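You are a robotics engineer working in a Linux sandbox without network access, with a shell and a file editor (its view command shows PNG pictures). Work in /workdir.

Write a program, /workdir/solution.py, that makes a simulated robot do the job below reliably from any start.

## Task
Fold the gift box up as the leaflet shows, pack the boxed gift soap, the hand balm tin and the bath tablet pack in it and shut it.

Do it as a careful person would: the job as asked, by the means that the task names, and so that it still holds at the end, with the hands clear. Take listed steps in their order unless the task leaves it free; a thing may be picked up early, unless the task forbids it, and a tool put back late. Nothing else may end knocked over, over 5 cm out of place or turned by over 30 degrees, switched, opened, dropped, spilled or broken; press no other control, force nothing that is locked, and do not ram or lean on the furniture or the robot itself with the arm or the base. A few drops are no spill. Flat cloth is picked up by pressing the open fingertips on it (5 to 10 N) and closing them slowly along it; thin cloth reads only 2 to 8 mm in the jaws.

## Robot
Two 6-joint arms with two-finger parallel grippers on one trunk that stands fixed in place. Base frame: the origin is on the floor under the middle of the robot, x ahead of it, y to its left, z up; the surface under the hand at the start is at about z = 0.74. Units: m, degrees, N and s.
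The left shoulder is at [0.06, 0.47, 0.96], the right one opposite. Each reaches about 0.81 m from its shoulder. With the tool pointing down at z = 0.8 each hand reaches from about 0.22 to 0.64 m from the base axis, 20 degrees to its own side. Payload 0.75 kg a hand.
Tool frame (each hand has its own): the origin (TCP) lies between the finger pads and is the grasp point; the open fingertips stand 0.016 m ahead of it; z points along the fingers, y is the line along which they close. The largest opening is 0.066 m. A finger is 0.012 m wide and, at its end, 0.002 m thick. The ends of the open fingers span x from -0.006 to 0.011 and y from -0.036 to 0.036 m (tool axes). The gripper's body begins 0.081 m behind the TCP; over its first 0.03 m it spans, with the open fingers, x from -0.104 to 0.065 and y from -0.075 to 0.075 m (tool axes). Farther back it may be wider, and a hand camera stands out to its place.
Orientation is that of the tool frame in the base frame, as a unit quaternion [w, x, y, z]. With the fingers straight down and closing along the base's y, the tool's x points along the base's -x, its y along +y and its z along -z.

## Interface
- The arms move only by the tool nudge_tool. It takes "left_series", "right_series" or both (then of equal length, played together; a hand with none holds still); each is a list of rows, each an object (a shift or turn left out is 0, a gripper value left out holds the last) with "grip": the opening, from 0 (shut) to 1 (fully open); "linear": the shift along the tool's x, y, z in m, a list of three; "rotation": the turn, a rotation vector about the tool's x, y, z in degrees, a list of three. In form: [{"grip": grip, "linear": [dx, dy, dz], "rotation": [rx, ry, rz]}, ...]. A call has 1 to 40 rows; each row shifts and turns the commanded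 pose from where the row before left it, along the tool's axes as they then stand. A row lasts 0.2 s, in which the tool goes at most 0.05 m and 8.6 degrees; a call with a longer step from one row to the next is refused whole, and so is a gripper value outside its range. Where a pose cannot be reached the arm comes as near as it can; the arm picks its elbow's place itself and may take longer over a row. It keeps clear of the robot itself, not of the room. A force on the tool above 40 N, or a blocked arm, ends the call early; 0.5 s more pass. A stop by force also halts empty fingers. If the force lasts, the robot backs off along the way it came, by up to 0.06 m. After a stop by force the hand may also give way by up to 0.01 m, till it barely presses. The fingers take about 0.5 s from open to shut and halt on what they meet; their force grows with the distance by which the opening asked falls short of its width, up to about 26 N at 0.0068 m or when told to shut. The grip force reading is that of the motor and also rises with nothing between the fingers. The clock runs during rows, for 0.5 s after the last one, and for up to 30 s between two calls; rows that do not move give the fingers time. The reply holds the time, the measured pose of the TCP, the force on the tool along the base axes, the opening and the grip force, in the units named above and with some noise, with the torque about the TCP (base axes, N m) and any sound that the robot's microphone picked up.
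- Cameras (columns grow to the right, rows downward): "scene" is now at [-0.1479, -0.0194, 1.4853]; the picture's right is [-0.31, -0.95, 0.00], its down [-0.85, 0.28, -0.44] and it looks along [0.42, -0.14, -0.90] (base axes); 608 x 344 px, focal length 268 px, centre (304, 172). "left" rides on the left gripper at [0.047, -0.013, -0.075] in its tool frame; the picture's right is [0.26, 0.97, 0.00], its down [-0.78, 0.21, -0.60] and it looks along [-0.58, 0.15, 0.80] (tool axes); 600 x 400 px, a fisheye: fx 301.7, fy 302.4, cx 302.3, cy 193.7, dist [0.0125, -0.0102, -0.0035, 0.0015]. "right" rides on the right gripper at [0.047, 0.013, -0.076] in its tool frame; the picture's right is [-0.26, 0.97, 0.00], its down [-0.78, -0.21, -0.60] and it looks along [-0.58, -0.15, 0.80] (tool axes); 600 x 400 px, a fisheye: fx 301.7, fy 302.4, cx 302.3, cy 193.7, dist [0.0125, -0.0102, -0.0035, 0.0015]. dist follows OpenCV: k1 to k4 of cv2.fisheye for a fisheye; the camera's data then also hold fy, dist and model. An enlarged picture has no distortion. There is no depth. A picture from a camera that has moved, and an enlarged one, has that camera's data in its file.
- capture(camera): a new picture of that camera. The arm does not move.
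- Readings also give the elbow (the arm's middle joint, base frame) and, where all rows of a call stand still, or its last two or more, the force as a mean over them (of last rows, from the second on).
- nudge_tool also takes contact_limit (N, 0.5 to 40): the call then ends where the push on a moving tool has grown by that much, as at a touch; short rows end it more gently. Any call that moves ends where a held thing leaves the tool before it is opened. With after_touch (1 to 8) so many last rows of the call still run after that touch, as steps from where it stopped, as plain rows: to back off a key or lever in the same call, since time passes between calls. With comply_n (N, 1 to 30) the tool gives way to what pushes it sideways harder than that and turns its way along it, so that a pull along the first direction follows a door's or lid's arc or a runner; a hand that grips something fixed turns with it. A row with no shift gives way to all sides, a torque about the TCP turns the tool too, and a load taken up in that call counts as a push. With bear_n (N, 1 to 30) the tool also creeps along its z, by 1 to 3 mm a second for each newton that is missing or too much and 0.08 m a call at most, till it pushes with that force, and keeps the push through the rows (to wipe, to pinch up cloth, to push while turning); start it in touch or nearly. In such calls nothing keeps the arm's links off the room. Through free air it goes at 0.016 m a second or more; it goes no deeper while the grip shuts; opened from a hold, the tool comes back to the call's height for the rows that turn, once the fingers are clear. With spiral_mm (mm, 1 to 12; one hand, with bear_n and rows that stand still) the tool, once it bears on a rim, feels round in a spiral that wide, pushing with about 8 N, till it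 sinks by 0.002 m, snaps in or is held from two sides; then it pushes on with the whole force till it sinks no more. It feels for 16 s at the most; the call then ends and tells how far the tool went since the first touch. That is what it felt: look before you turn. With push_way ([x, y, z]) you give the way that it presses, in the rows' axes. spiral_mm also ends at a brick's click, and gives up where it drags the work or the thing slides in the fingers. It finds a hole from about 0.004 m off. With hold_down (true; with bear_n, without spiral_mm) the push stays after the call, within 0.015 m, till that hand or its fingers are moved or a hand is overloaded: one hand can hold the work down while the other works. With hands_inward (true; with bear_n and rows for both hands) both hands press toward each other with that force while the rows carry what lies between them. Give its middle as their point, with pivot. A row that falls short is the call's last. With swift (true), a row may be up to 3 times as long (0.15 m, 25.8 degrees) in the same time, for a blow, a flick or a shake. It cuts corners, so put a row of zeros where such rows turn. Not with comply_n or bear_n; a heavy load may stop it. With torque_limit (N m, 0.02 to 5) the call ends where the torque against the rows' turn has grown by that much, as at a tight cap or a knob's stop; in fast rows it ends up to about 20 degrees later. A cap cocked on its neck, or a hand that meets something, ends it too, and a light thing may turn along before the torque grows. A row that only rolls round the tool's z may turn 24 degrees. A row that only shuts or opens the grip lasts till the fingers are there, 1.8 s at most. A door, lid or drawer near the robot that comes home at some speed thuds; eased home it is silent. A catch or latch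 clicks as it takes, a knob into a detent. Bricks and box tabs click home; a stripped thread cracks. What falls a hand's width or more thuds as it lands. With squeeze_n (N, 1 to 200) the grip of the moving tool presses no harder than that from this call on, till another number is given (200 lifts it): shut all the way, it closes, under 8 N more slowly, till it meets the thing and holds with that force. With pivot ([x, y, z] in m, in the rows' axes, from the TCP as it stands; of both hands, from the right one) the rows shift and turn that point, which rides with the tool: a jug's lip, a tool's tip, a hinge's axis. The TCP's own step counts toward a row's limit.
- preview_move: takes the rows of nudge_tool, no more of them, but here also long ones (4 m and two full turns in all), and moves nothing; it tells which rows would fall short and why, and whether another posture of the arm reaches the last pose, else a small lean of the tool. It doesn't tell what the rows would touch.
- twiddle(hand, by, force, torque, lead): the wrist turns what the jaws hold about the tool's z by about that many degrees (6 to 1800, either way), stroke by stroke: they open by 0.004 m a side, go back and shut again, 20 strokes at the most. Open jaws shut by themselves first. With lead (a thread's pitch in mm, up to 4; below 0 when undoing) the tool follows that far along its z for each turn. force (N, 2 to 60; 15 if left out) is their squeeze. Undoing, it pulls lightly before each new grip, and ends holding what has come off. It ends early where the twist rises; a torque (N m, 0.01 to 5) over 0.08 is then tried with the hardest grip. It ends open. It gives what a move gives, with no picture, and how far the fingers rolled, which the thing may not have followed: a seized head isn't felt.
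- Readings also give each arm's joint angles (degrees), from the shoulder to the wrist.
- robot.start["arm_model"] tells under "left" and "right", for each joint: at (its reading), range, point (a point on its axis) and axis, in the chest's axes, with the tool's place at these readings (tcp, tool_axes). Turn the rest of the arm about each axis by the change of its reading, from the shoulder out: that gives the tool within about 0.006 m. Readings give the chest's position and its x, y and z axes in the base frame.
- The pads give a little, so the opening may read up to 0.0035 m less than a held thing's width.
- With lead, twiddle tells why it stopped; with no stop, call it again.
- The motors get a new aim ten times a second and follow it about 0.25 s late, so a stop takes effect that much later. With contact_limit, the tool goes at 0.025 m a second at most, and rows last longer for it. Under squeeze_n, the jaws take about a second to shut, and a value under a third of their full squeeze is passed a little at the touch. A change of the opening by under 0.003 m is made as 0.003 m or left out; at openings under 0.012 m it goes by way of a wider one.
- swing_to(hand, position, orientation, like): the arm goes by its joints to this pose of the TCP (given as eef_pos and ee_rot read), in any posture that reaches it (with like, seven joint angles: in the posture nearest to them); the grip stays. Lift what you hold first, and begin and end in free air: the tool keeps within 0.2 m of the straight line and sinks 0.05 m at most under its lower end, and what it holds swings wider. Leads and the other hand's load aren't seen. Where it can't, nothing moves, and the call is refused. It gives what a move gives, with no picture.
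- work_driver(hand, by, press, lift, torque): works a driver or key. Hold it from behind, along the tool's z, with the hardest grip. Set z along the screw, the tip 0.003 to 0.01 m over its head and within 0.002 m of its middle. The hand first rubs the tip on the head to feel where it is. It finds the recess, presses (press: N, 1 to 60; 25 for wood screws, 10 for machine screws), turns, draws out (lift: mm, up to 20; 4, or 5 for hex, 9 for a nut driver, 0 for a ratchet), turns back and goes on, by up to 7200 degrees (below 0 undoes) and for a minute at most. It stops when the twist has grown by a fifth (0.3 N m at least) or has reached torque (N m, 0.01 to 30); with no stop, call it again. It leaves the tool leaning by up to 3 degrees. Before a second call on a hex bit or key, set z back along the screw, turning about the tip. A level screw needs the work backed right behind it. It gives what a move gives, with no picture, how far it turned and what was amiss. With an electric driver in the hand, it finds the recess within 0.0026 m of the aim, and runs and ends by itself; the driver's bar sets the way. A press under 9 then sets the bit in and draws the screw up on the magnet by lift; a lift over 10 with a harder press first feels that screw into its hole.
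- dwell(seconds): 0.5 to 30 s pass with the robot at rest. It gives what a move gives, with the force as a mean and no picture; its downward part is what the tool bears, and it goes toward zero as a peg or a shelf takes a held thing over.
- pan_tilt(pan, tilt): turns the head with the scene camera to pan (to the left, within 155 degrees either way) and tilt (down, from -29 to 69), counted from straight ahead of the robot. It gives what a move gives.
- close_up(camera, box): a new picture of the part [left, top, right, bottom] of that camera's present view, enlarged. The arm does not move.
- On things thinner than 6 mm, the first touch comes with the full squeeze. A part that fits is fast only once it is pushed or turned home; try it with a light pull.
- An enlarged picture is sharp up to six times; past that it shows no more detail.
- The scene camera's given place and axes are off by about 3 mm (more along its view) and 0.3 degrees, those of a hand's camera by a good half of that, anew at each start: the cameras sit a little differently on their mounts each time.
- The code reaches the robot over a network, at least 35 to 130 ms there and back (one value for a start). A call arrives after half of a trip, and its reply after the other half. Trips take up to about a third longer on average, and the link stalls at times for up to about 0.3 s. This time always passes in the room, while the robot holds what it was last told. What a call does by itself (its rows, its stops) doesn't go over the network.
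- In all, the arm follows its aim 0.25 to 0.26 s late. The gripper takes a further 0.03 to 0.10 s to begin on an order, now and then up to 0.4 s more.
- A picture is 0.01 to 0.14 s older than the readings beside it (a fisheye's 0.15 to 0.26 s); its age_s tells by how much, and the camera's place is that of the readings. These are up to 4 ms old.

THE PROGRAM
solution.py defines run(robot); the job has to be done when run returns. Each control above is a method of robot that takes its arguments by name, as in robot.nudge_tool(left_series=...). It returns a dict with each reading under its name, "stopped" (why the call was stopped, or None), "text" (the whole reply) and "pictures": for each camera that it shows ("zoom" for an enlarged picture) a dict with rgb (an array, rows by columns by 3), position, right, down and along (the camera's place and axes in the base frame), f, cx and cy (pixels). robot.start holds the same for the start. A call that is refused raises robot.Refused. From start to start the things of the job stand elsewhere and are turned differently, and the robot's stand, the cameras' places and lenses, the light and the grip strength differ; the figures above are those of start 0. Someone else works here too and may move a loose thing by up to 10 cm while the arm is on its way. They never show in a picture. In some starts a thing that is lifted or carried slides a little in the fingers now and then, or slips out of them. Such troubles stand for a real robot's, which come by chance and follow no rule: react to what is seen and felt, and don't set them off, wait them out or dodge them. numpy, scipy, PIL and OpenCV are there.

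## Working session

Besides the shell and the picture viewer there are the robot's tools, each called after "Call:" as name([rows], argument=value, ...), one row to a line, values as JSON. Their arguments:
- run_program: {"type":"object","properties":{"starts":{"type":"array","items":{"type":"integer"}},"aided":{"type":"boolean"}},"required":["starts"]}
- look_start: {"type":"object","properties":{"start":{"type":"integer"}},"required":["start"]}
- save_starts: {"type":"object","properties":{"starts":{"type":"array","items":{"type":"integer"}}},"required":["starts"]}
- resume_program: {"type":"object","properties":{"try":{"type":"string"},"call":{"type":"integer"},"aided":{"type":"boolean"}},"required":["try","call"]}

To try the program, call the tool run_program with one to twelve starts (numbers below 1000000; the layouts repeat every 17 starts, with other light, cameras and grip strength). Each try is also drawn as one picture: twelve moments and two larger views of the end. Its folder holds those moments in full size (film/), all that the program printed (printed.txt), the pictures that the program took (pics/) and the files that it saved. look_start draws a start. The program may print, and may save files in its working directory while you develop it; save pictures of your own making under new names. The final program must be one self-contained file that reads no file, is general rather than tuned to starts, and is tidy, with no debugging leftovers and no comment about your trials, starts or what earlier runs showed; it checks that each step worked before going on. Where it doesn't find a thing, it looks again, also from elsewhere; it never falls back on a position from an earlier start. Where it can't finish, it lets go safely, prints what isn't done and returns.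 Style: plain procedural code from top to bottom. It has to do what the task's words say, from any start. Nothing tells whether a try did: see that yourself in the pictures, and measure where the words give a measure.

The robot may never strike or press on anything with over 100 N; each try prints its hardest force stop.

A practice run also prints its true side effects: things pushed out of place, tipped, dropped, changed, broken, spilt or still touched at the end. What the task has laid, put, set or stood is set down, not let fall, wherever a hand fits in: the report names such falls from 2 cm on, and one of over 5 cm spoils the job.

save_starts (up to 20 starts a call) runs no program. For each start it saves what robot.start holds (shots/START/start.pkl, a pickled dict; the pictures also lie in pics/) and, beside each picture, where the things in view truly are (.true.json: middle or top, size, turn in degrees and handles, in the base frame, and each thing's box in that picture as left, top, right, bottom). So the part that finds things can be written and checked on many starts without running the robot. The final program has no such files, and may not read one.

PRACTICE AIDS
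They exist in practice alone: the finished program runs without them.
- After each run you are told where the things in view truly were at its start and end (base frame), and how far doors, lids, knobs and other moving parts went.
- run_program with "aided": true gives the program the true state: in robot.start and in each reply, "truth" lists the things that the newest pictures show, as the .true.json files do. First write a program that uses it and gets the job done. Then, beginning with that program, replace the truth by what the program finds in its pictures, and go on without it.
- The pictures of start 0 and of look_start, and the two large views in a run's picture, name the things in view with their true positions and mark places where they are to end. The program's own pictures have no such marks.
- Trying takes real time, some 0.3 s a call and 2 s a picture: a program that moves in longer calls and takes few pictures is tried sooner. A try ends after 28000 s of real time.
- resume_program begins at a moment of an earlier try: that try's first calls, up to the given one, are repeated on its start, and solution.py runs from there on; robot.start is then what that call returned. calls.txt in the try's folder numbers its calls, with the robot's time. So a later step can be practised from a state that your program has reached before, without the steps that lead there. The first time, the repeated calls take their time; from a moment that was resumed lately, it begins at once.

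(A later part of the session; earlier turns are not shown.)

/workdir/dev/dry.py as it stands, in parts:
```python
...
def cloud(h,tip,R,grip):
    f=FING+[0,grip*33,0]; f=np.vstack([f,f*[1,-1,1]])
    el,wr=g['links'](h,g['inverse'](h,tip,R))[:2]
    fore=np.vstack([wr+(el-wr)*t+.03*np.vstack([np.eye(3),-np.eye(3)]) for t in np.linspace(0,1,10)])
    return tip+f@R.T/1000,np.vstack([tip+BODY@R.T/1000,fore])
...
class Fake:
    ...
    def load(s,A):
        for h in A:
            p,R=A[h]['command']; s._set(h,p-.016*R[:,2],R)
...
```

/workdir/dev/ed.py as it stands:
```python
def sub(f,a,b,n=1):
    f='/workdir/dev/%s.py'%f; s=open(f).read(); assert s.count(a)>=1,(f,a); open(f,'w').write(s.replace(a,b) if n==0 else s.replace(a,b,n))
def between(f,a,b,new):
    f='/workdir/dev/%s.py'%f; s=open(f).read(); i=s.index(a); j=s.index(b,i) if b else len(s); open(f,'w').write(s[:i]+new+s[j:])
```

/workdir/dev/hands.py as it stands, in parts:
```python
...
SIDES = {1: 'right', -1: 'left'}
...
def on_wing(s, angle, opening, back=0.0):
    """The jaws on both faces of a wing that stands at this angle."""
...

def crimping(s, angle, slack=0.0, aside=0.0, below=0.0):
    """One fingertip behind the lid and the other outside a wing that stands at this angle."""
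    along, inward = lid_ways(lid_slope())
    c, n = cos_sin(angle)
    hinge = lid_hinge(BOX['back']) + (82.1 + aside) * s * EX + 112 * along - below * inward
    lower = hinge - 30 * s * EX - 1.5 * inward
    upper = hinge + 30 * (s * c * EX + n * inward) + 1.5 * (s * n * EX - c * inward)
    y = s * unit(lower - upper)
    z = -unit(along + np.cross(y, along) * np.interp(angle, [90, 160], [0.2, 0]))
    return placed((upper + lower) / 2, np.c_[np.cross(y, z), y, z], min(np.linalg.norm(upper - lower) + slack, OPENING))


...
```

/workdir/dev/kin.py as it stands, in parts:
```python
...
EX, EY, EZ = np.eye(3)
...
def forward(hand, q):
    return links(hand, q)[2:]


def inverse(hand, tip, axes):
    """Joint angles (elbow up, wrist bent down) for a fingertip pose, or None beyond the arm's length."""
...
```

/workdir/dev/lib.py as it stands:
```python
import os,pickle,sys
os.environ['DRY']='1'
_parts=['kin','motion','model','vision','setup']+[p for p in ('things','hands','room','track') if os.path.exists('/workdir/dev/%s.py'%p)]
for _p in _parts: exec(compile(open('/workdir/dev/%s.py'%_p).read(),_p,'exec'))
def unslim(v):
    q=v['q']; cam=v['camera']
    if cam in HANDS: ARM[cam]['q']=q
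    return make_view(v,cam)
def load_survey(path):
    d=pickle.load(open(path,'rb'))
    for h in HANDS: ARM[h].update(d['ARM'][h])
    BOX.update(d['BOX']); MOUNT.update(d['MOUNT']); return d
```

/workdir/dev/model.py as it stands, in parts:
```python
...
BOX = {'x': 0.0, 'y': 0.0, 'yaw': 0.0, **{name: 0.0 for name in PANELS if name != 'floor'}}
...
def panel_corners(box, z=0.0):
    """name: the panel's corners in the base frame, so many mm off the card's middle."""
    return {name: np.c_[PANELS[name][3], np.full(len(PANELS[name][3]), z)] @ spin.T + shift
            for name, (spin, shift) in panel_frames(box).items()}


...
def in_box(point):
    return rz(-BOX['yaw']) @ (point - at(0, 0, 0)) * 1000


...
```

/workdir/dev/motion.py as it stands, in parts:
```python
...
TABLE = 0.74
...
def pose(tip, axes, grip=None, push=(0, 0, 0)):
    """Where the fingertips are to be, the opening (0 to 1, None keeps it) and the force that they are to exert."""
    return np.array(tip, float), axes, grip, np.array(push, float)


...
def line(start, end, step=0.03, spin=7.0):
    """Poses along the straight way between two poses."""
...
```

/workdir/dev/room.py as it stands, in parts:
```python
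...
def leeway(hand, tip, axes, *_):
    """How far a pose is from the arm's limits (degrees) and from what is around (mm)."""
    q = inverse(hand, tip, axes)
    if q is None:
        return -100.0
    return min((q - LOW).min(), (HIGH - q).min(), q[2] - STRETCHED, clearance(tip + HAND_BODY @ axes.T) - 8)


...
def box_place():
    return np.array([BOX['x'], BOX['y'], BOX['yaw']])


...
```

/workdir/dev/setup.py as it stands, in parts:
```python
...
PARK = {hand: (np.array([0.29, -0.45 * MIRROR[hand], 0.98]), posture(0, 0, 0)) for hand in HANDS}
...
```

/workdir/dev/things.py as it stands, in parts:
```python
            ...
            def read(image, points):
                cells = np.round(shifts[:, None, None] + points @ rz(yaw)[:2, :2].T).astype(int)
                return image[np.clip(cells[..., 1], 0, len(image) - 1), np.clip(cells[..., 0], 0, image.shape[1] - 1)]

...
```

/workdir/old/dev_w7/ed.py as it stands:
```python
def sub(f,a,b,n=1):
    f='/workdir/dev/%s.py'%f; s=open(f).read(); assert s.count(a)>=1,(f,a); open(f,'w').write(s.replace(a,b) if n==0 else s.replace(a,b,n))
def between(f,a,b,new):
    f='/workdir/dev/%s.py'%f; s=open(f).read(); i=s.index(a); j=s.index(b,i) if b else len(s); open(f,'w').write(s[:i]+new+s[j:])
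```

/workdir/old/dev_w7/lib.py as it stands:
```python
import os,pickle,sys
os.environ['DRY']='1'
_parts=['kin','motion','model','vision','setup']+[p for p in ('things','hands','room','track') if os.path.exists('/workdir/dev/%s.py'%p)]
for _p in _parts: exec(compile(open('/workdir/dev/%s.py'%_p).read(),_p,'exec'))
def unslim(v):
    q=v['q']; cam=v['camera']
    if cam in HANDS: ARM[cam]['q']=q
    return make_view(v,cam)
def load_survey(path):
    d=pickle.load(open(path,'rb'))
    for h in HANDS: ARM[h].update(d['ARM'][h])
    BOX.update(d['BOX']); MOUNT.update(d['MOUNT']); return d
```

```bash
cd /workdir && cat > dev/rep.py <<'E'
import sys,glob,re,pickle,collections
for d in sorted(glob.glob('runs/%s_*'%sys.argv[1]),key=lambda d:int(re.findall(r'\d+',d)[-1])):
    L=open(d+'/out.txt').read().split('\n')
    c=collections.Counter(re.match(r'[a-zA-Z ]*',l)[0].replace(' t','').strip() for l in L)
    f=open(d+'/states.pkl','rb')
    while f.peek(1): t,st=pickle.load(f)
    A=st['ANG']; off={k:round(v) for k,v in A.items() if k!='box' and abs(v-90)>3.5}
    print(d[5:],'t%.0f'%t,' '.join('%s%d'%(k,c[n]) for k,n in (('slid','slid'),('tow','towed'),('side','bent'),('ear','ear bent'),('up','wall up'),('seat','opened'),('back','back up'),('wing','wing bent'),('crimp','crimped'),('flap','flap bent'),('grip','gripped'),('shut','entered'))),off)
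    for l in L:
        m=re.match(r'OBS t=\S+ @\S+ (\d+) (\S+) .*err\((-?\d+),(-?\d+),(-?\d+)\)',l)
        big=[x for x in re.findall(r'\?(-?\d+)/(-?\d+)',l) if abs(int(x[0])-int(x[1]))>7]
        if 'Trouble' in l or 'Not done' in l or ('!!' in l and 'click' not in l and 'left the tool' not in l) or big or 'TILT' in l or (m and (float(m[2])<.78 or max(abs(int(m[3])),abs(int(m[4])))>3 or abs(int(m[5]))>1)): print('    ',l[:170])
E
python3 dev/rep.py 064 | cut -c1-190 | head -70
```

```text
064_start34 t978 slid5 tow2 side2 ear4 up1 seat1 back1 wing2 crimp2 flap1 grip6 shut1 {'right lid wing': 97, 'left lid wing': 99}
064_start35 t1058 slid8 tow4 side2 ear4 up1 seat1 back1 wing2 crimp2 flap1 grip5 shut1 {'right lid wing': 94, 'left lid wing': 99}
     OBS t=1057.9 @(331,-27,-9) 285 0.84 D:88 P:74 moved(-1,-7,-1) | err(2,0,-1) P?74/88 
064_start36 t953 slid6 tow2 side2 ear4 up1 seat1 back1 wing2 crimp2 flap1 grip4 shut1 {'right lid wing': 96, 'left lid wing': 100}
     OBS t=952.7 @(334,-23,-8) 244 0.86 D:88 moved(0,-3,0) | err(2,1,-1) P?75/88 
064_start37 t1006 slid7 tow2 side2 ear4 up1 seat1 back1 wing2 crimp2 flap1 grip5 shut1 {'right lid wing': 95, 'left lid wing': 97}
     OBS t=1005.6 @(323,-23,-9) 235 0.84 D:88 P:72 moved(-1,-3,-1) | err(3,1,0) P?72/88 
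064_start38 t1074 slid8 tow3 side2 ear4 up1 seat1 back1 wing2 crimp2 flap1 grip5 shut1 {'right lid wing': 98, 'left lid wing': 100}
064_start39 t1117 slid7 tow5 side2 ear4 up1 seat1 back1 wing2 crimp2 flap1 grip6 shut1 {'left lid wing': 98}
     OBS t=1117.2 @(332,-23,-10) 270 0.86 D:88 moved(-1,-4,-1) | err(3,1,0) P?76/88 
064_start40 t1013 slid6 tow2 side2 ear4 up1 seat1 back1 wing2 crimp2 flap1 grip7 shut1 {'right lid wing': 99, 'left lid wing': 100}
     OBS t=1013.4 @(330,-23,-8) 264 0.87 D:88 moved(-2,-4,-1) | err(0,0,0) P?76/88 
064_start41 t1148 slid7 tow7 side2 ear4 up1 seat1 back1 wing2 crimp2 flap1 grip5 shut1 {'right lid wing': 97, 'left lid wing': 98}
     OBS t=1148.5 @(332,-22,-9) 235 0.86 D:88 P:74 moved(-1,-4,-1) | err(1,1,0) P?74/88 
064_start42 t1433 slid6 tow4 side2 ear4 up1 seat1 back8 wing2 crimp9 flap1 grip5 shut1 {'right lid wing': 97, 'left lid wing': 103}
     OBS t=827.8 @(383,41,-8) 254 0.97 B:19 rw:101 lb:85 moved(1,-2,0) | err(0,0,0) B?19/10 D?-1/10 
     OBS t=858.8 @(383,43,-7) 261 0.97 B:41 moved(0,2,0) | err(0,0,1) B?41/31 D?-1/10 
     OBS t=886.4 @(385,41,-9) 262 0.96 B:22 moved(1,-2,-1) | err(0,-2,0) B?22/10 D?-1/13 
     OBS t=917.8 @(385,43,-8) 258 0.97 B:42 moved(0,1,0) | err(0,0,1) B?42/31 D?-1/13 
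     OBS t=948.4 @(388,40,-11) 260 0.97 B:22 moved(3,-3,-3) | err(0,-1,0) B?22/12 D?-1/10 
     OBS t=980.2 @(388,41,-11) 262 0.97 B:42 moved(0,1,0) | err(0,0,0) B?42/30 D?-1/13 
     OBS t=1013.6 @(389,39,-12) 259 0.97 B:22 moved(1,-2,-2) | err(0,0,0) B?22/13 D?-1/11 
     PRINT Trouble with bending the wings: the left wing does not stay in
     OBS t=1023.6 @(388,39,-13) 301 0.93  moved(0,-1,0) | err(0,-1,0) B?22/13 D?-1/11 rw?101/97 
     OBS t=1031.3 @(389,39,-12) 261 0.96  moved(0,1,0) | err(-1,0,0) B?22/13 D?-1/11 
     OBS t=1061.1 @(389,41,-12) 262 0.98 B:41 moved(0,2,1) | err(0,0,1) B?41/30 D?-1/12 
     OBS t=1082.3 @(391,39,-14) 261 0.98 B:21 moved(2,-2,-2) | err(0,-1,0) B?21/11 D?-1/11 
     OBS t=1114.2 @(391,41,-13) 260 0.97 B:42 moved(0,2,1) | err(0,0,0) B?42/31 D?-1/12 
     OBS t=1138.3 @(398,37,-19) 297 0.98 B:24 lw:74 moved(7,-4,-6) | err(0,0,0) B?24/15 D?-1/11 
     OBS t=1150.3 @(398,38,-19) 299 0.94  moved(0,1,0) | err(0,0,0) B?24/15 D?-1/11 
     OBS t=1161.7 @(384,40,-8) 326 0.94  moved(4,0,0) | err(0,-1,0) B?25/16 D?-1/11 
     OBS t=1167.9 @(385,42,-8) 287 0.97  moved(1,2,0) | err(0,0,0) B?26/16 D?-1/11 T=90
     OBS t=1197.6 @(384,43,-7) 286 0.95 B:40 moved(0,0,1) | err(0,0,0) B?40/29 D?-1/12 
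     OBS t=1225.2 @(385,43,-7) 283 0.97 lw:102 moved(0,0,0) | err(0,1,0) B?39/29 D?-1/11 
     OBS t=1250.2 @(384,42,-7) 267 0.98 B:25 P:80 moved(0,-1,0) | err(0,0,0) B?25/15 D?-1/12 
     OBS t=1272.8 @(385,41,-7) 280 0.94  moved(0,-1,0) | err(0,-1,0) B?24/15 P?79/75 
     OBS t=1284.3 @(330,-20,-8) 314 0.94  moved(0,0,0) | err(-1,0,0) B?23/14 D?-1/12 
     OBS t=1288.6 @(330,-20,-8) 280 0.97  moved(0,0,0) | err(-1,0,0) B?23/14 P?79/75 
     OBS t=1299.4 @(330,-20,-8) 310 0.94  moved(0,0,0) | err(-1,0,0) B?23/14 D?-1/12 
     OBS t=1313.2 @(330,-19,-8) 310 0.95  moved(0,0,0) | err(-1,0,0) D?-1/12 P?79/75 
     OBS t=1327.4 @(330,-20,-8) 313 0.95  moved(0,0,0) | err(-1,0,0) B?23/14 D?-1/12 P?79/75 
     OBS t=1351.9 @(330,-20,-8) 310 0.94  moved(0,0,0) | err(-1,0,0) B?23/14 D?-1/12 P?79/75 
     OBS t=1366.1 @(330,-20,-8) 308 0.94  moved(0,0,0) | err(-1,0,0) D?-1/12 
     OBS t=1378.4 @(330,-20,-8) 307 0.94  moved(0,0,0) | err(-1,0,0) B?23/14 D?-1/12 P?79/75 
     OBS t=1384.8 @(330,-19,-8) 307 0.94  moved(0,0,0) | err(-1,0,0) B?23/14 P?79/75 
     OBS t=1433.3 @(330,-23,-9) 237 0.86 D:88 moved(-1,-4,-1) | err(0,2,0) P?74/88 
064_start43 t938 slid6 tow2 side2 ear4 up1 seat1 back1 wing2 crimp2 flap1 grip4 shut1 {'right lid wing': 97, 'left lid wing': 100}
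     OBS t=937.9 @(322,-23,-8) 250 0.86 D:88 moved(-1,-2,0) | err(1,2,0) P?75/88 
064_start44 t406 slid0 tow0 side0 ear0 up0 seat0 back0 wing0 crimp0 flap0 grip2 shut0 {}
       !! right hand out of reach, approached as far as the arm can: row 3 (row 3: the arm would meet the robot's body; short by 0.018 m and 0.0 degrees)
       !! right hand out of reach, approached as far as the arm can: row 3 (row 3: the arm would meet the robot's body; short by 0.017 m and 0.0 degrees)
       !! right hand out of reach, approached as far as the arm can: row 2 (row 2: the arm would meet the robot's body; short by 0.028 m and 0.0 degrees)
       !! right hand out of reach, approached as far as the arm can: row 1 (row 1: the arm would meet the robot's body; short by 0.007 m and 0.0 degrees)
       !! right hand out of reach, approached as far as the arm can: row 3 (row 3: the arm would meet the robot's body; short by 0.018 m and 0.0 degrees)
       !! right hand out of reach, approached as far as the arm can: row 3 (row 3: the arm would meet the robot's body; short by 0.016 m and 0.0 degrees)
       !! right hand out of reach, approached as far as the arm can: row 3 (row 3: the arm would meet the robot's body; short by 0.018 m and 0.0 degrees)
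       !! right hand out of reach, approached as far as the arm can: row 3 (row 3: the arm would meet the robot's body; short by 0.018 m and 0.0 degrees)
       !! right hand out of reach, approached as far as the arm can: row 3 (row 3: the arm would meet the robot's body; short by 0.018 m and 0.0 degrees)
       !! right hand out of reach, approached as far as the arm can: row 2 (row 2: the arm would meet the robot's body; short by 0.028 m and 0.0 degrees)
       !! right hand out of reach, approached as far as the arm can: row 1 (row 1: the arm would meet the robot's body; short by 0.007 m and 0.0 degrees)
       !! right hand out of reach, approached as far as the arm can: row 3 (row 3: the arm would meet the robot's body; short by 0.018 m and 0.0 degrees)
       !! right hand out of reach, approached as far as the arm can: row 3 (row 3: the arm would meet the robot's body; short by 0.017 m and 0.0 degrees)
       !! right hand out of reach, approached as far as the arm can: row 3 (row 3: the arm would meet the robot's body; short by 0.018 m and 0.0 degrees)
     PRINT Trouble with clearing the table: the gifts could not be moved aside
       !! right hand out of reach, approached as far as the arm can: row 3 (row 3: the arm would meet the robot's body; short by 0.018 m and 0.0 degrees)
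       !! right hand out of reach, approached as far as the arm can: row 3 (row 3: the arm would meet the robot's body; short by 0.018 m and 0.0 degrees)
       !! right hand out of reach, approached as far as the arm can: row 3 (row 3: the arm would meet the robot's body; short by 0.018 m and 0.0 degrees)
       !! right hand out of reach, approached as far as the arm can: row 3 (row 3: the arm would meet the robot's body; short by 0.018 m and 0.0 degrees)
       !! right hand out of reach, approached as far as the arm can: row 3 (row 3: the arm would meet the robot's body; short by 0.018 m and 0.0 degrees)
       !! right hand out of reach, approached as far as the arm can: row 3 (row 3: the arm would meet the robot's body; short by 0.017 m and 0.0 degrees)
```

```bash
cd /workdir && head -32 runs/064_start44/out.txt | cut -c1-190
```

```text
==== finding the things 0.0
finding the things t=0.0 box=414,246,1 y1 t0
matches [242, 130, 121, 140, 101, 189, 121, 143, 149, 242] t=37.2 
GIFTS soap(272,-95)109  tin(511,-33)0  tablets(426,-122)18 
==== clearing the table 39.8
clearing the table t=39.8 
shift tablets right (0, 0, 0) [ 430. -250.    0.] 18 t=41.8 
SIGHT tablets 0.67 (0,-2) dyaw -1
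gripped t=54.6 r(9,-373,4) e(-1,0,-2) f(-1,0,3) o35 
down t=58.8 r(11,-498,5) e(0,0,0) f(1,2,2) o35 
OBS t=63.5 @(414,250,1) 365 1.00  moved(0,0,0) | err(0,0,0) 
GIFTS soap(272,-95)109 e(2,0) tin(511,-33)0 e(2,1) tablets(430,-248)17 e(2,1)
shift soap right (0, -5, 180) [ 270. -250.    0.] 18 t=63.5 
SIGHT soap 0.87 (0,1) dyaw 1
gripped t=80.6 r(-149,-346,4) e(-3,-1,-2) f(1,1,1) o0 
OBS t=86.2 @(414,250,1) 365 1.00  moved(0,0,0) | err(0,0,0) 
GIFTS soap(221,-56)115 e(3,-2) tin(511,-33)0 e(2,1) tablets(430,-248)18 e(2,1)
shift soap right (0, -15, 0) [ 270. -250.    0.] 18 t=86.2 
  !! right hand out of reach, approached as far as the arm can: row 3 (row 3: the arm would meet the robot's body; short by 0.018 m and 0.0 degrees)
SIGHT soap 0.47 (-26,3) dyaw -25
OBS t=95.4 @(414,250,1) 365 1.00  moved(0,0,0) | err(0,0,0) 
shift soap right (0, -15, 0) [ 270. -250.    0.] 18 t=95.4 
  !! right hand out of reach, approached as far as the arm can: row 3 (row 3: the arm would meet the robot's body; short by 0.017 m and 0.0 degrees)
SIGHT soap 0.47 (-8,6) dyaw -25
  !! right hand out of reach, approached as far as the arm can: row 2 (row 2: the arm would meet the robot's body; short by 0.028 m and 0.0 degrees)
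  !! right hand out of reach, approached as far as the arm can: row 1 (row 1: the arm would meet the robot's body; short by 0.007 m and 0.0 degrees)
OBS t=109.1 @(414,250,1) 365 1.00  moved(0,0,0) | err(0,0,0) 
shift soap right (0, -15, 0) [ 270. -250.    0.] 18 t=109.1 
  !! right hand out of reach, approached as far as the arm can: row 3 (row 3: the arm would meet the robot's body; short by 0.018 m and 0.0 degrees)
SIGHT soap 0.46 (-26,2) dyaw -25
OBS t=118.0 @(414,250,1) 365 1.00  moved(0,0,0) | err(0,0,0) 
GIFTS soap(221,-55)115 e(3,-1) tin(511,-33)0 e(2,1) tablets(430,-248)18 e(2,1)
```

```bash
cd /workdir && dev/lg 064 42 "==== raising" "PRINT" | head -34 | cut -c1-150; echo; dev/lg 064 43 "==== raising" "==== bending the flap" | cut -c1-150
```

```text
==== raising the back wall 578.9
OBS 591 @(398,72,-1) 260 0.98  moved(0,1,0) | err(1,0,0) 
nipped -0.7 597 l(-1,310,4) e(1,6,0) f(-11,10,14) o66 
rolled 600 l(-9,299,5) e(3,1,0) f(-5,6,4) o66 D=1
pinched 605 l(-3,279,104) e(3,2,0) f(-3,-1,2) o2 P=-2 D=11
back up 609 l(-3,61,223) e(3,2,2) f(-6,10,-6) o2 P=-1 B=89 D=8 lb=90
OBS 620 @(397,72,-1) 255 0.97 B:37 moved(0,0,0) | err(1,0,0) 
==== bending the wings 620.4
wing bent 632 l(62,197,124) e(1,-1,3) f(8,-3,-1) o2 rw=127 D=5
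OBS 644 @(397,72,-1) 260 0.97 rw:71 moved(0,0,0) | err(1,0,0) 
cornered 650 l(75,209,104) e(0,0,-1) f(7,1,-4) o58 rw=73 D=-2
  !! stopped in row 13 (left hand): the held thing left the tool; the commanded pose is now the measured one
crimped 655 l(62,216,104) e(5,2,3) f(6,1,-6) o10 box=398,75,1 y0 rw=165
OBS 667 @(397,72,-1) 258 0.96 rw:97 moved(0,1,1) | err(1,0,0) 
wing bent 678 l(-62,204,122) e(3,0,1) f(-7,3,2) o2 box=409,81,2 y1 lw=125 P=-5 D=4
OBS 690 @(406,76,1) 292 0.98 lw:72 moved(9,4,2) | err(1,0,-1) 
plan -8 -> 22 at [390.  20.  -8.] 690 
OBS 703 @(406,76,1) 301 0.94  moved(0,0,0) | err(1,0,-1) 
towed 710 r(4,-79,30) e(0,-1,0) f(0,0,-4) o9 box=394,22,6 y-7 t1 I=87
OBS 715 @(393,20,-8) 318 0.94  moved(3,0,0) | err(0,0,-1) 
OBS 721 @(393,20,-8) 286 0.98  moved(0,0,0) | err(0,0,-1) T=92
cornered 727 l(-76,212,104) e(-1,1,1) f(-4,2,-3) o58 box=397,21,1 y-9 lw=122
crimped 730 l(-54,215,98) e(3,-1,1) f(-3,0,2) o8 lw=72
OBS 742 @(396,19,-9) 263 0.97 B:17 lw:58 moved(3,-1,-1) | err(0,0,0) 
plan 10 -> 20 at [380.  40.  -8.] 742 
OBS 755 @(396,19,-9) 270 0.94  moved(0,0,0) | err(0,0,0) 
towed 762 r(5,-77,30) e(0,1,0) f(4,8,-2) o9 box=383,44,2 y-7 I=89 lb=85 B=19
OBS 767 @(382,41,-8) 303 0.95  moved(2,1,0) | err(0,0,0) 
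OBS 773 @(383,42,-8) 258 0.98  moved(1,1,0) | err(0,0,-1) T=91
nipped -1.0 780 l(0,309,4) e(2,6,1) f(-7,10,12) o66 D=-3
rolled 782 l(-10,298,5) e(2,0,1) f(-9,6,6) o66 P=5
pinched 788 l(-3,277,104) e(3,0,0) f(-3,-1,3) o2 P=-0 D=1
back up 792 l(-4,62,220) e(2,2,-1) f(-9,10,-8) o2 box=383,45,1 y-7 B=90 D=6 lb=90
OBS 803 @(382,43,-7) 254 0.98 B:39 moved(-1,1,0) | err(1,0,0) 

==== raising the back wall 562.6
plan 12 -> 20 at [380.  40.  -8.] 564 
OBS 577 @(400,75,-1) 268 0.94  moved(0,0,0) | err(0,0,0) 
towed 584 r(4,-77,30) e(-1,1,0) f(1,-2,-5) o9 box=384,42,8 y-8 t1 I=90
OBS 589 @(381,42,-8) 298 0.95  moved(1,2,0) | err(0,0,0) 
OBS 595 @(381,43,-8) 259 0.98  moved(1,1,0) | err(0,0,0) 
nipped -1.4 602 l(-1,303,4) e(1,-1,1) f(-8,6,6) o66 
rolled 604 l(-10,299,5) e(1,1,1) f(-10,7,4) o66 D=1
pinched 610 l(-2,279,105) e(3,2,1) f(-4,-1,2) o2 P=-3 D=11
back up 614 l(-2,62,224) e(4,2,3) f(-6,8,-4) o2 P=-1 B=89 D=8 lb=90
OBS 624 @(381,43,-8) 256 0.98 B:37 moved(0,0,0) | err(0,0,0) 
==== bending the wings 624.9
wing bent 637 l(62,197,121) e(1,-2,1) f(8,-3,-2) o2 rw=127 D=5
OBS 648 @(381,43,-8) 256 0.98 rw:70 moved(0,0,0) | err(1,0,0) 
cornered 655 l(75,208,106) e(-1,-1,-1) f(9,1,-6) o58 rw=72 D=-1
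crimped 659 l(62,215,102) e(5,2,1) f(9,0,0) o10 box=384,44,1 y-7 rw=165
OBS 671 @(381,43,-7) 257 0.98 rw:97 moved(-1,0,1) | err(0,0,-1) 
wing bent 683 l(-68,204,120) e(-2,0,-1) f(-11,3,2) o2 box=384,44,1 y-8 lw=127 P=-4 D=3
OBS 694 @(381,43,-8) 281 0.98 lw:74 moved(1,0,-1) | err(1,-1,0) 
cornered 702 l(-74,208,105) e(1,0,-1) f(-3,0,-6) o58 lw=79 P=-1 D=-1
  !! stopped in row 13 (left hand): the held thing left the tool; the commanded pose is now the measured one
crimped 706 l(-56,213,105) e(1,-1,4) f(1,-1,-7) o9 box=386,45,3 y-9 t1 lw=169 D=-3
OBS 718 @(384,44,-10) 289 0.98 lw:101 moved(3,1,-2) | err(0,0,0) 
==== bending the flap 718.6
```

```bash
cd /workdir && ls runs/064_start42/pics | wc -l; ls runs/064_start42/pics | sed -n '1,6p'; awk '$2>720 && $2<744' runs/064_start42/calls.txt | cut -c1-120; cat dev/sheet.py; ls runs/064_start42/film; grep -n "t=72[0-9]\|t=73[0-9]" runs/064_start42/out.txt
```

```text
242
000_left.json
000_left.png
000_right.json
000_right.png
000_scene.json
000_scene.png
414 721.7 s nudge_tool
415 721.7 s close_up
416 724.3 s swing_to
417 725.8 s nudge_tool
418 727.4 s nudge_tool
419 730.7 s nudge_tool
420 736.3 s dwell
421 738.8 s nudge_tool
422 740.3 s nudge_tool
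423 742.6 s swing_to
424 742.7 s close_up
import sys; exec(open('/workdir/dev/lib.py').read())
def sheet(ims,cols,w,name):
    out=[]
    for im in ims:
        h=int(w*.66); s=min(w/im.shape[1],h/im.shape[0]); r=cv2.resize(im,None,fx=s,fy=s,interpolation=cv2.INTER_AREA)
        c=np.zeros((h,w,3),np.uint8); c[:r.shape[0],:r.shape[1]]=r[:h,:w]; out.append(c)
    while len(out)%cols: out.append(out[0]*0)
    cv2.imwrite(name,np.vstack([np.hstack(out[i:i+cols]) for i in range(0,len(out),cols)])[...,::-1])
if __name__=='__main__':
    ims=[]
    for a in sys.argv[2:]:
        r,s,t=a.split(':'); d=pickle.load(open('/workdir/runs/%s_start%s/obs_%04d_box.pkl'%(r,s,int(t)),'rb')); print(a,d['view']['rgb'].shape,round(d['view']['f'])); ims.append(d['view']['rgb'])
    sheet(ims,int(sys.argv[1]),1800//int(sys.argv[1]),'/workdir/tmp/sheet.png')
00_0s.png
01_38s.png
02_86s.png
03_140s.png
04_228s.png
05_353s.png
06_489s.png
07_640s.png
08_788s.png
09_978s.png
10_1208s.png
11_1433s.png
129:OBS t=721.7 @(393,20,-8) 286 0.98  moved(0,0,0) | err(0,0,-1) T=92
130:cornered t=727.4 l(-76,212,104) e(-1,1,1) f(-4,2,-3) o58 box=397,21,1 y-9 t0 lw=122
131:crimped t=730.7 l(-54,215,98) e(3,-1,1) f(-3,0,2) o8 lw=72
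```

```bash
cd /workdir && ls runs/064_start42/pics | grep png | sed -n '60,80p' | tr '\n' ' '; python3 - <<'E'
import pickle
f=open('/workdir/runs/064_start42/states.pkl','rb'); last=None
while f.peek(1):
    t,st=pickle.load(f)
    if 700<t<745:
        A=st['ANG']; v=[round(A[k]) for k in('back wall','lid','lid flap','left lid wing','right lid wing')],A['box'],round(st['BOX']['back']),round(st['BOX']['left wing'])
        if v!=last: print(t,v)
        last=v
E
python3 dev/sheet.py 2 064:42:721 064:42:742
```

```text
347_zoom.png 355_zoom.png 365_zoom.png 380_zoom.png 391_zoom.png 398_zoom.png 413_zoom.png 425_zoom.png 435_zoom.png 446_zoom.png 449_zoom.png 452_zoom.png 462_zoom.png 466_zoom.png 475_zoom.png 479_zoom.png 482_zoom.png 491_zoom.png 495_zoom.png 510_zoom.png 519_zoom.png 701.8 ([38, 4, -1, 125, 165], ([0.406, 0.079, 0.741], 2.0, 0), 37, 72)
712.2 ([38, 4, -1, 125, 165], ([0.394, 0.022, 0.746], -7.0, 1), 37, 72)
715.5 ([36, -2, -1, 72, 97], ([0.394, 0.022, 0.741], -7.0, 0), 37, 72)
718.2 ([36, -2, -1, 72, 97], ([0.394, 0.022, 0.741], -7.0, 0), 36, 72)
730.7 ([36, -2, -1, 122, 97], ([0.397, 0.021, 0.741], -9.0, 0), 36, 72)
736.3 ([36, -2, -1, 72, 97], ([0.397, 0.021, 0.741], -9.0, 0), 36, 72)
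742.6 ([18, -2, -1, 72, 97], ([0.397, 0.021, 0.741], -9.0, 0), 36, 72)
064:42:721 (344, 608, 3) 901
064:42:742 (344, 608, 3) 901
```

View /workdir/tmp/sheet.png

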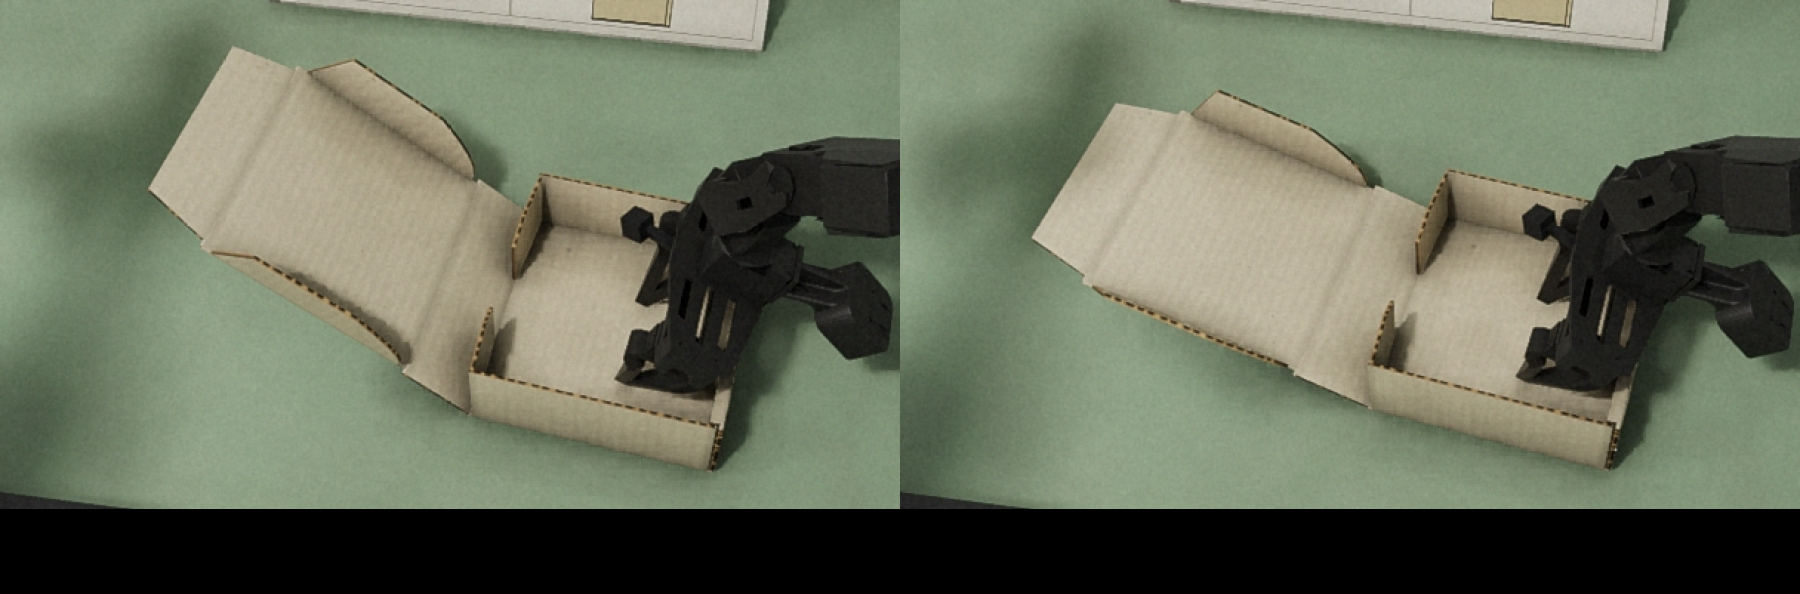

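```bash
cd /workdir && cat dev/dry.py dev/lib.py
```

```text
"""Runs solution.py against a stand-in that only integrates the rows (catches reach errors, typos and near misses)."""
import pickle,numpy as np,sys,os,json,glob,time
from scipy.spatial import cKDTree
os.environ['DRY']='1'; os.environ['OMP_NUM_THREADS']='1'
g={'__name__':'dry'}; exec(compile(open('solution.py').read(),'solution.py','exec'),g); os.chdir('tmp')
st=pickle.load(open('../shots/0/start.pkl','rb')); VERB='v' in sys.argv
g['log']=lambda *a:None
def boxpts(x,y,z,d=8):
    P=np.stack(np.meshgrid(*[np.linspace(a,b,max(2,int((b-a)/d)+1)) for a,b in (x,y,z)],indexing='ij'),-1)
    m=np.ones(P.shape[:3],bool); m[1:-1,1:-1,1:-1]=False
    return P[m]
BODY=np.vstack([boxpts((-30,32),(-75,75),(-127,-90),15),boxpts((30,65),(-28,28),(-108,-85),15),boxpts((-115,-55),(-23,23),(-155,-105),15),boxpts((-60,-20),(-23,23),(-160,-127),15),boxpts((-32,32),(-32,32),(-235,-127),20)])
FING=np.vstack([boxpts((-1.5-.27*d,10.3+.27*d),(0,min(27,2+.36*d)),(-d,-d),12) for d in range(0,86,10)])
def cloud(h,tip,R,grip):
    f=FING+[0,grip*33,0]; f=np.vstack([f,f*[1,-1,1]])
    el,wr=g['links'](h,g['inverse'](h,tip,R))[:2]
    fore=np.vstack([wr+(el-wr)*t+.03*np.vstack([np.eye(3),-np.eye(3)]) for t in np.linspace(0,1,10)])
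    return tip+f@R.T/1000,np.vstack([tip+BODY@R.T/1000,fore])
W={}; AT={}; CACHE={}
def card():
    k=tuple(g['BOX'].values())
    if CACHE.get('k')!=k:
        P=[c+(np.roll(c,-1,0)-c)*t for c in g['panel_corners'](g['BOX']).values() for t in np.arange(0,1,.05)]
        CACHE.update(k=k,t=cKDTree(np.vstack(P)))
    return CACHE['t']
def worst(k,v,p=None):
    if v<W.get(k,1e9): W[k]=v; AT[k]='' if p is None else g['iv'](g['in_box'](p))
def check(over={},tag=''):
    if not all('goal' in g['ARM'][h] for h in g['HANDS']) or not g['ROOM']: return
    C={h:cloud(h,*over.get(h,g['goal'](h)[:2]),g['goal'](h)[2]) for h in g['HANDS']}
    a,b=(np.vstack(C[h]) for h in g['HANDS'])
    d=cKDTree(a).query(b,distance_upper_bound=.03)[0]; worst(tag+'hands',d.min()*1000-16,b[d.argmin()])
    for h in (over or C):
        body=C[h][1]; P=np.vstack(C[h])
        worst(tag+h+' table',(body[:,2].min()-.74)*1000-15)
        d=np.hypot(np.maximum(P[:,0]-.165,0),np.maximum(P[:,2]-.833,0)); worst(tag+h+' platform',d.min()*1000-10,P[d.argmin()])
        d=g['room_at']('things',P)+550*(P[:,2]-.74); d[P[:,2]>1.0]=99; worst(tag+h+' leaflet',d.min()-8,P[d.argmin()])
        Q=P if over else body
        d=card().query(Q,distance_upper_bound=.04)[0]; worst(tag+h+' card',d.min()*1000-(20 if over else 10),Q[d.argmin()])
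        if not over:
            q=g['inverse'](h,*g['goal'](h)[:2]); worst(h+' q4',q[4]-14); worst(h+' stretch',q[2]-40)
            k=(h,'q'); 
            if k in CACHE: worst(h+' jump',40-np.abs(q-CACHE[k]).max())
            CACHE[k]=q
_rows=g['rows_to']
def rows_to(h,*a): check(); return _rows(h,*a)
g['rows_to']=rows_to
def flush(tag):
    bad={k:str(round(v))+AT[k] for k,v in W.items() if v<(-13 if k.endswith('card') else -3.5 if k=='hands' else -.5)}
    if bad: print('  NEAR before',tag,bad)
    W.clear()
def say(tag,*h):
    flush(tag)
    if not h and VERB and '->' not in tag and not tag.startswith('plan 2'): print(tag)
    if tag=='pressed 16': g['CLICKS'].extend([0,0])
    if tag.startswith('plan') and '->' not in tag and float(tag.split()[1])<10 and not VERB: print(' ',tag)
g['say']=say
def sweep(place):
    B=g['BOX']; c=[]
    for p in np.linspace(g['box_place'](),place,15):
        P=g['box_outline'](dict(B,x=p[0],y=p[1],yaw=p[2])); c.append((g['room_at']('things',P).min(),min([99]+[g['gift_distance'](k,P).min() for k in g['loose_gifts']()]),1000*P[P[:,2]<.84,0].min()-165))
    c=np.array(c); worst('drag things',c[:,0].min()-min(6,c[0,0]-1)); worst('drag gifts',c[:,1].min()-8); worst('drag platform',c[:,2].min()-min(6,c[0,2]-1))
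    CACHE['drags']=CACHE.get('drags',0)+1
_slide,_tow=g['slide'],g['tow']
def slide(robot,hands,place): sweep(place); VERB and print('   slide',hands,place*[1000,1000,1]); _slide(robot,hands,place)
def tow(robot,place): sweep(place); VERB and print('   tow',place*[1000,1000,1]); _tow(robot,place)
g['slide'],g['tow']=slide,tow
class Fake:
    class Refused(Exception): pass
    def __init__(s): s.start=st; s.r=dict(st); s.n=0; s.pics=0
    def _set(s,h,p,R):
        if g['inverse'](h,p+.016*R[:,2],R) is None: worst('command out of reach '+h,-1,p)
        s.__dict__['c'+h]=(p,R)
    def _ret(s,dt):
        for h in g['HANDS']:
            if 'aim' in g['ARM'][h]:
                t,R=g['forward'](h,g['ARM'][h]['aim']); s.r[h+'_eef_pos']=(t-.016*R[:,2]).tolist(); s.r[h+'_ee_rot']=g['to_quat'](R)
        s.r['time_s']+=dt; s.n+=1; return dict(s.r)
    def load(s,A):
        for h in A:
            p,R=A[h]['command']; s._set(h,p-.016*R[:,2],R)
    def swing_to(s,hand,position,orientation,like=None):
        A=g['ARM'][hand]
        for q in np.linspace(A['q'],A['aim'],14)[1:-1]: check({hand:g['forward'](hand,q+A['offset'])},'swing ')
        CACHE.pop((hand,'q'),None)
        s._set(hand,np.array(position),g['from_quat'](orientation)); return s._ret(2)
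    def nudge_tool(s,**k):
        for h in ('left','right'):
            rows=k.get(h+'_series')
            if rows:
                n=len(rows); assert n<=40
                for w in rows:
                    p,R=s.__dict__['c'+h]
                    assert np.linalg.norm(w.get('linear',0))<=.05 and np.linalg.norm(w.get('rotation',0))<=8.6 and 0<=w['grip']<=1
                    s._set(h,p+R@w.get('linear',[0,0,0]),R@g['from_rotvec'](w.get('rotation',[0,0,0])))
                    s.r[h+'_opening']=w['grip']*.066
                    if w['grip']==0 and g['GIFTS']:
                        k_=min(g['GIFTS'].values(),key=lambda k:np.linalg.norm(k['place']-p))
                        if k.get('squeeze_n')==10: s.w=g['GIFT_SIZES'][k_['name']][1]/1000
                        s.r[h+'_opening']=getattr(s,'w',0)
                    else: s.w=0
        return s._ret(.2*n+.6)
    def capture(s,camera): s.pics+=1; return s._ret(.1)
    def close_up(s,camera,box): s.pics+=1; r=s._ret(.1); r['pictures']={'zoom':st['pictures']['scene']}; return r
    def pan_tilt(s,**k): return s._ret(1)
    def dwell(s,seconds): return s._ret(seconds)
f=Fake(); t0=time.time()
if len(sys.argv)>1:
    n=int(sys.argv[1]); print('--- start',n)
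    def survey(robot):
        d=pickle.load(open(sorted(glob.glob('../runs/*_start%d/survey.pkl'%n))[-1],'rb'))
        for h in g['HANDS']: g['ARM'][h].update(d['ARM'][h])
        g['BOX'].update(d['BOX']); g['MOUNT'].update(d['MOUNT']); f.load(g['ARM']); g['note'](f.dwell(.5))
        if 'GIFTS' in d: g['GIFTS'].update(d['GIFTS'])
        else:
          v=g['make_view'](d['items'],'scene')
          for k in g['GIFT_SIZES']:
            _,p,y=g['find_gift'](v,k,*g['GIFT_AREA']); g['GIFTS'][k]=dict(name=k,place=p,yaw=y,packed=False)
        g['SCENE']['view']=g['make_view'](d['scene'],'scene'); g['map_room'](g['SCENE']['view'])
    g['STEPS']=(('finding',survey),)+g['STEPS'][1:]
g['save_room']=lambda:None
try: g['run'](f)
except Exception as e:
    import traceback; flush('fail'); print(' < '.join('%s:%d'%(t.name,t.lineno) for t in traceback.extract_tb(e.__traceback__)[::-1]),repr(e)); print('DRY FAILED')
else: flush('end'); print('dry ok: calls',f.n,'drags',CACHE.get('drags'),'time',round(f.r['time_s']),'cpu',round(time.time()-t0))
import os,pickle,sys
os.environ['DRY']='1'
_parts=['kin','motion','model','vision','setup']+[p for p in ('things','hands','room','track') if os.path.exists('/workdir/dev/%s.py'%p)]
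for _p in _parts: exec(compile(open('/workdir/dev/%s.py'%_p).read(),_p,'exec'))
def unslim(v):
    q=v['q']; cam=v['camera']
    if cam in HANDS: ARM[cam]['q']=q
    return make_view(v,cam)
def load_survey(path):
    d=pickle.load(open(path,'rb'))
    for h in HANDS: ARM[h].update(d['ARM'][h])
    BOX.update(d['BOX']); MOUNT.update(d['MOUNT']); return d
```

```bash
cd /workdir && cat > dev/tcrimp.py <<'E'
exec(open('/workdir/dev/lib.py').read())
from scipy.spatial import cKDTree
src=open('/workdir/dev/dry.py').read(); g=globals(); exec(src[src.index('def boxpts'):src.index('W={}')])
def state(run,t0):
    f=open('/workdir/runs/%s/states.pkl'%run,'rb')
    while f.peek(1):
        t,st=pickle.load(f)
        if t>=t0: break
    BOX.update(st['BOX'])
def cardpts():
    return np.vstack([c+(np.roll(c,-1,0)-c)*t for c in panel_corners(BOX).values() for t in np.arange(0,1,.02)])
def dist(h,p):
    f,b=cloud(h,p[0],p[1],p[2]); C=cardpts(); T=cKDTree(C); df,i=T.query(f); db,j=T.query(b)
    return 'f%.0f%s b%.0f'%(df.min(),np.round(in_box(C[i[df.argmin()]])).astype(int),db.min())
if __name__=='__main__':
  for run,t in (('064_start42',722),('064_start43',695)):
    state(run,t); print(run,box_place(),BOX['back'],BOX['left wing'])
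    s=-1; st=BOX['left wing']; a=crimping(s,st,14,50,16); over=pose(np.r_[a[0][:2],TABLE+.15],a[1],a[2])
    for q in np.linspace(inverse('left',*PARK['left']),inverse('left',*over[:2]),9)[3:]:
        p=forward('left',q); print(' swing',np.round(in_box(p[0])),np.round(q),dist('left',(*p,24/66)))
    for p in line(over,a,.012): print(' down',np.round(in_box(p[0])),dist('left',p))
E
python3 dev/tcrimp.py
```

```text
064_start42 [ 0.39300621  0.0198373  -7.79393493] 35.77795579319788 72.25706840742995
 swing [-168.  307.  186.] [  5. -11. 132.  31.  73.  27.] f0[-66 289 144] b0
 swing [-166.  278.  178.] [  5.  -7. 135.  41.  72.  34.] f0[-66 289 144] b0
 swing [-161.  255.  173.] [  5.  -3. 137.  51.  71.  41.] f0[-95 210 139] b0
 swing [-151.  237.  167.] [  5.   1. 139.  61.  69.  48.] f0[-96 208 140] b0
 swing [-139.  225.  160.] [  5.   5. 142.  71.  68.  55.] f0[-96 208 140] b0
 swing [-125.  220.  150.] [  5.   9. 144.  82.  66.  62.] f0[-95 209 139] b0
 down [-125.  220.  140.] f0[-89 226 128] b0
 down [-125.  220.  130.] f0[-86 235 122] b0
 down [-125.  220.  120.] f0[-82 249 117] b0
 down [-125.  220.  110.] f0[-82 244 113] b0
 down [-125.  220.  100.] f0[-82 249 117] b0
 down [-125.  220.   90.] f0[-82 252 119] b0
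064_start43 [ 0.38132357  0.04307644 -7.87583065] 37.12441753950668 73.97567807504613
 swing [-159.  296.  184.] [  3. -12. 133.  29.  74.  27.] f0[-66 285 149] b0
 swing [-158.  270.  176.] [  3.  -9. 136.  39.  72.  34.] f0[-66 285 149] b0
 swing [-155.  249.  170.] [  2.  -5. 139.  48.  71.  41.] f0[-66 285 149] b0
 swing [-147.  233.  164.] [  1.  -1. 141.  58.  70.  49.] f0[-93 208 141] b0
 swing [-137.  222.  158.] [  1.   2. 144.  67.  68.  56.] f0[-94 204 144] b0
 swing [-125.  218.  150.] [  0.   6. 147.  77.  67.  63.] f0[-93 209 141] b0
 down [-125.  218.  139.] f0[-88 226 130] b0
 down [-125.  218.  127.] f0[-85 235 124] b0
 down [-125.  218.  116.] f0[-82 243 119] b0
 down [-125.  218.  105.] f0[-82 246 121] b0
 down [-125.  218.   93.] f0[-82 248 123] b0
```

```bash
cd /workdir && sed -i 's/%(df.min(),/%(1000*df.min(),/; s/,db.min())/,1000*db.min())/' dev/tcrimp.py && python3 dev/tcrimp.py | head -13
```

```text
064_start42 [ 0.39300621  0.0198373  -7.79393493] 35.77795579319788 72.25706840742995
 swing [-168.  307.  186.] [  5. -11. 132.  31.  73.  27.] f102[-66 289 144] b129
 swing [-166.  278.  178.] [  5.  -7. 135.  41.  72.  34.] f90[-66 289 144] b105
 swing [-161.  255.  173.] [  5.  -3. 137.  51.  71.  41.] f75[-95 210 139] b80
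 swing [-151.  237.  167.] [  5.   1. 139.  61.  69.  48.] f57[-96 208 140] b57
 swing [-139.  225.  160.] [  5.   5. 142.  71.  68.  55.] f39[-96 208 140] b44
 swing [-125.  220.  150.] [  5.   9. 144.  82.  66.  62.] f21[-95 209 139] b38
 down [-125.  220.  140.] f4[-89 226 128] b34
 down [-125.  220.  130.] f5[-86 235 122] b30
 down [-125.  220.  120.] f4[-82 249 117] b25
 down [-125.  220.  110.] f5[-82 244 113] b23
 down [-125.  220.  100.] f12[-82 249 117] b24
 down [-125.  220.   90.] f17[-82 252 119] b20
```

```bash
cd /workdir && python3 - <<'E'
exec(open('dev/ed.py').read())
sub('hands','def crimping(s, angle, slack=0.0, aside=0.0, below=0.0):','def crimping(s, angle, slack=0.0, aside=0.0, below=0.0, back=0.0):')
sub('hands','* s * EX + 112 * along - below * inward','* s * EX + (112 + back) * along - below * inward')
E
cat > tmp/t1.py <<'E'
__name__='x'; exec(open('/workdir/dev/tcrimp.py').read())
state('064_start42',722)
def least(h,ps):
    T=cKDTree(cardpts()); return [int(1000*min(T.query(cloud(h,*p[:3])[k])[0].min() for p in ps)) for k in (0,1)]
for s in (-1,1):
  for st,a0 in ((72,72),(100,90)):
    BOX[SIDES[s]+' wing']=st
    for aside,back in ((50,0),(55,0),(50,40),(55,40),(60,30),(65,0),(60,45)):
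        a=crimping(s,a0,14,aside,16,back); over=pose(np.r_[a[0][:2],TABLE+.19],a[1],a[2])
        print(s,st,aside,back,least('left',line(over,a,.004)),least('left',line(a,crimping(s,a0,14,8,14),.004)),'%.0f'%leeway('left',*a),end=' | ')
    print()
  for st in (0,73):
    BOX[SIDES[s]+' wing']=st; a=on_wing(s,st,40 if st==0 else 24,55); over=pose(np.r_[a[0][:2],TABLE+.19],a[1],a[2]); print('on_wing',least('left',line(over,a,.004)),in_box(a[0]))
E
python3 tmp/t1.py
```

```text
Traceback (most recent call last):
  File "/workdir/tmp/t1.py", line 10, in <module>
    print(s,st,aside,back,least('left',line(over,a,.004)),least('left',line(a,crimping(s,a0,14,8,14),.004)),'%.0f'%leeway('left',*a),end=' | ')
                                                                                                                   ~~~~~~^^^^^^^^^^^
  File "room", line 50, in leeway
  File "room", line 42, in clearance
  File "room", line 36, in room_at
KeyError: 'things'
```

```bash
cd /workdir && sed -i "s/^    BOX.update(st\['BOX'\])/    BOX.update(st['BOX']); GIFTS.update(st['GIFTS']); ROOM.update(pickle.load(open('\/workdir\/runs\/%s\/room.pkl'%run,'rb'))[0])/" dev/tcrimp.py && python3 tmp/t1.py
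```

```text
-1 72 50 0 [2, 19] [10, 2] 34 | -1 72 55 0 [6, 22] [10, 2] 33 | -1 72 50 40 [13, 49] [10, 2] 35 | -1 72 55 40 [17, 51] [10, 2] 34 | -1 72 60 30 [19, 45] [10, 2] 32 | -1 72 65 0 [15, 28] [10, 2] 31 | -1 72 60 45 [23, 58] [10, 2] 33 | 
-1 100 50 0 [3, 12] [12, 1] 34 | -1 100 55 0 [8, 14] [12, 1] 30 | -1 100 50 40 [14, 47] [12, 1] 34 | -1 100 55 40 [18, 49] [12, 1] 33 | -1 100 60 30 [19, 41] [12, 1] 29 | -1 100 65 0 [16, 21] [12, 1] 20 | -1 100 60 45 [24, 55] [12, 1] 31 | 
on_wing [33, 61] [-107.7         264.33418859  127.36037822]
on_wing [36, 93] [-97.17139484 233.16303654 165.78143478]
1 72 50 0 [2, 19] [10, 2] 13 | 1 72 55 0 [6, 22] [10, 2] 12 | 1 72 50 40 [13, 49] [10, 2] 15 | 1 72 55 40 [17, 51] [10, 2] 14 | 1 72 60 30 [19, 45] [10, 2] 13 | 1 72 65 0 [15, 28] [10, 2] 10 | 1 72 60 45 [23, 58] [10, 2] 14 | 
1 100 50 0 [3, 12] [12, 1] 14 | 1 100 55 0 [8, 14] [12, 1] 13 | 1 100 50 40 [14, 47] [12, 1] 16 | 1 100 55 40 [18, 49] [12, 1] 15 | 1 100 60 30 [19, 41] [12, 1] 13 | 1 100 65 0 [16, 21] [12, 1] 10 | 1 100 60 45 [24, 55] [12, 1] 14 | 
on_wing [33, 56] [116.5        264.33418859 127.36037822]
on_wing [36, 81] [ 99.452262   225.60354307 169.66623894]
```

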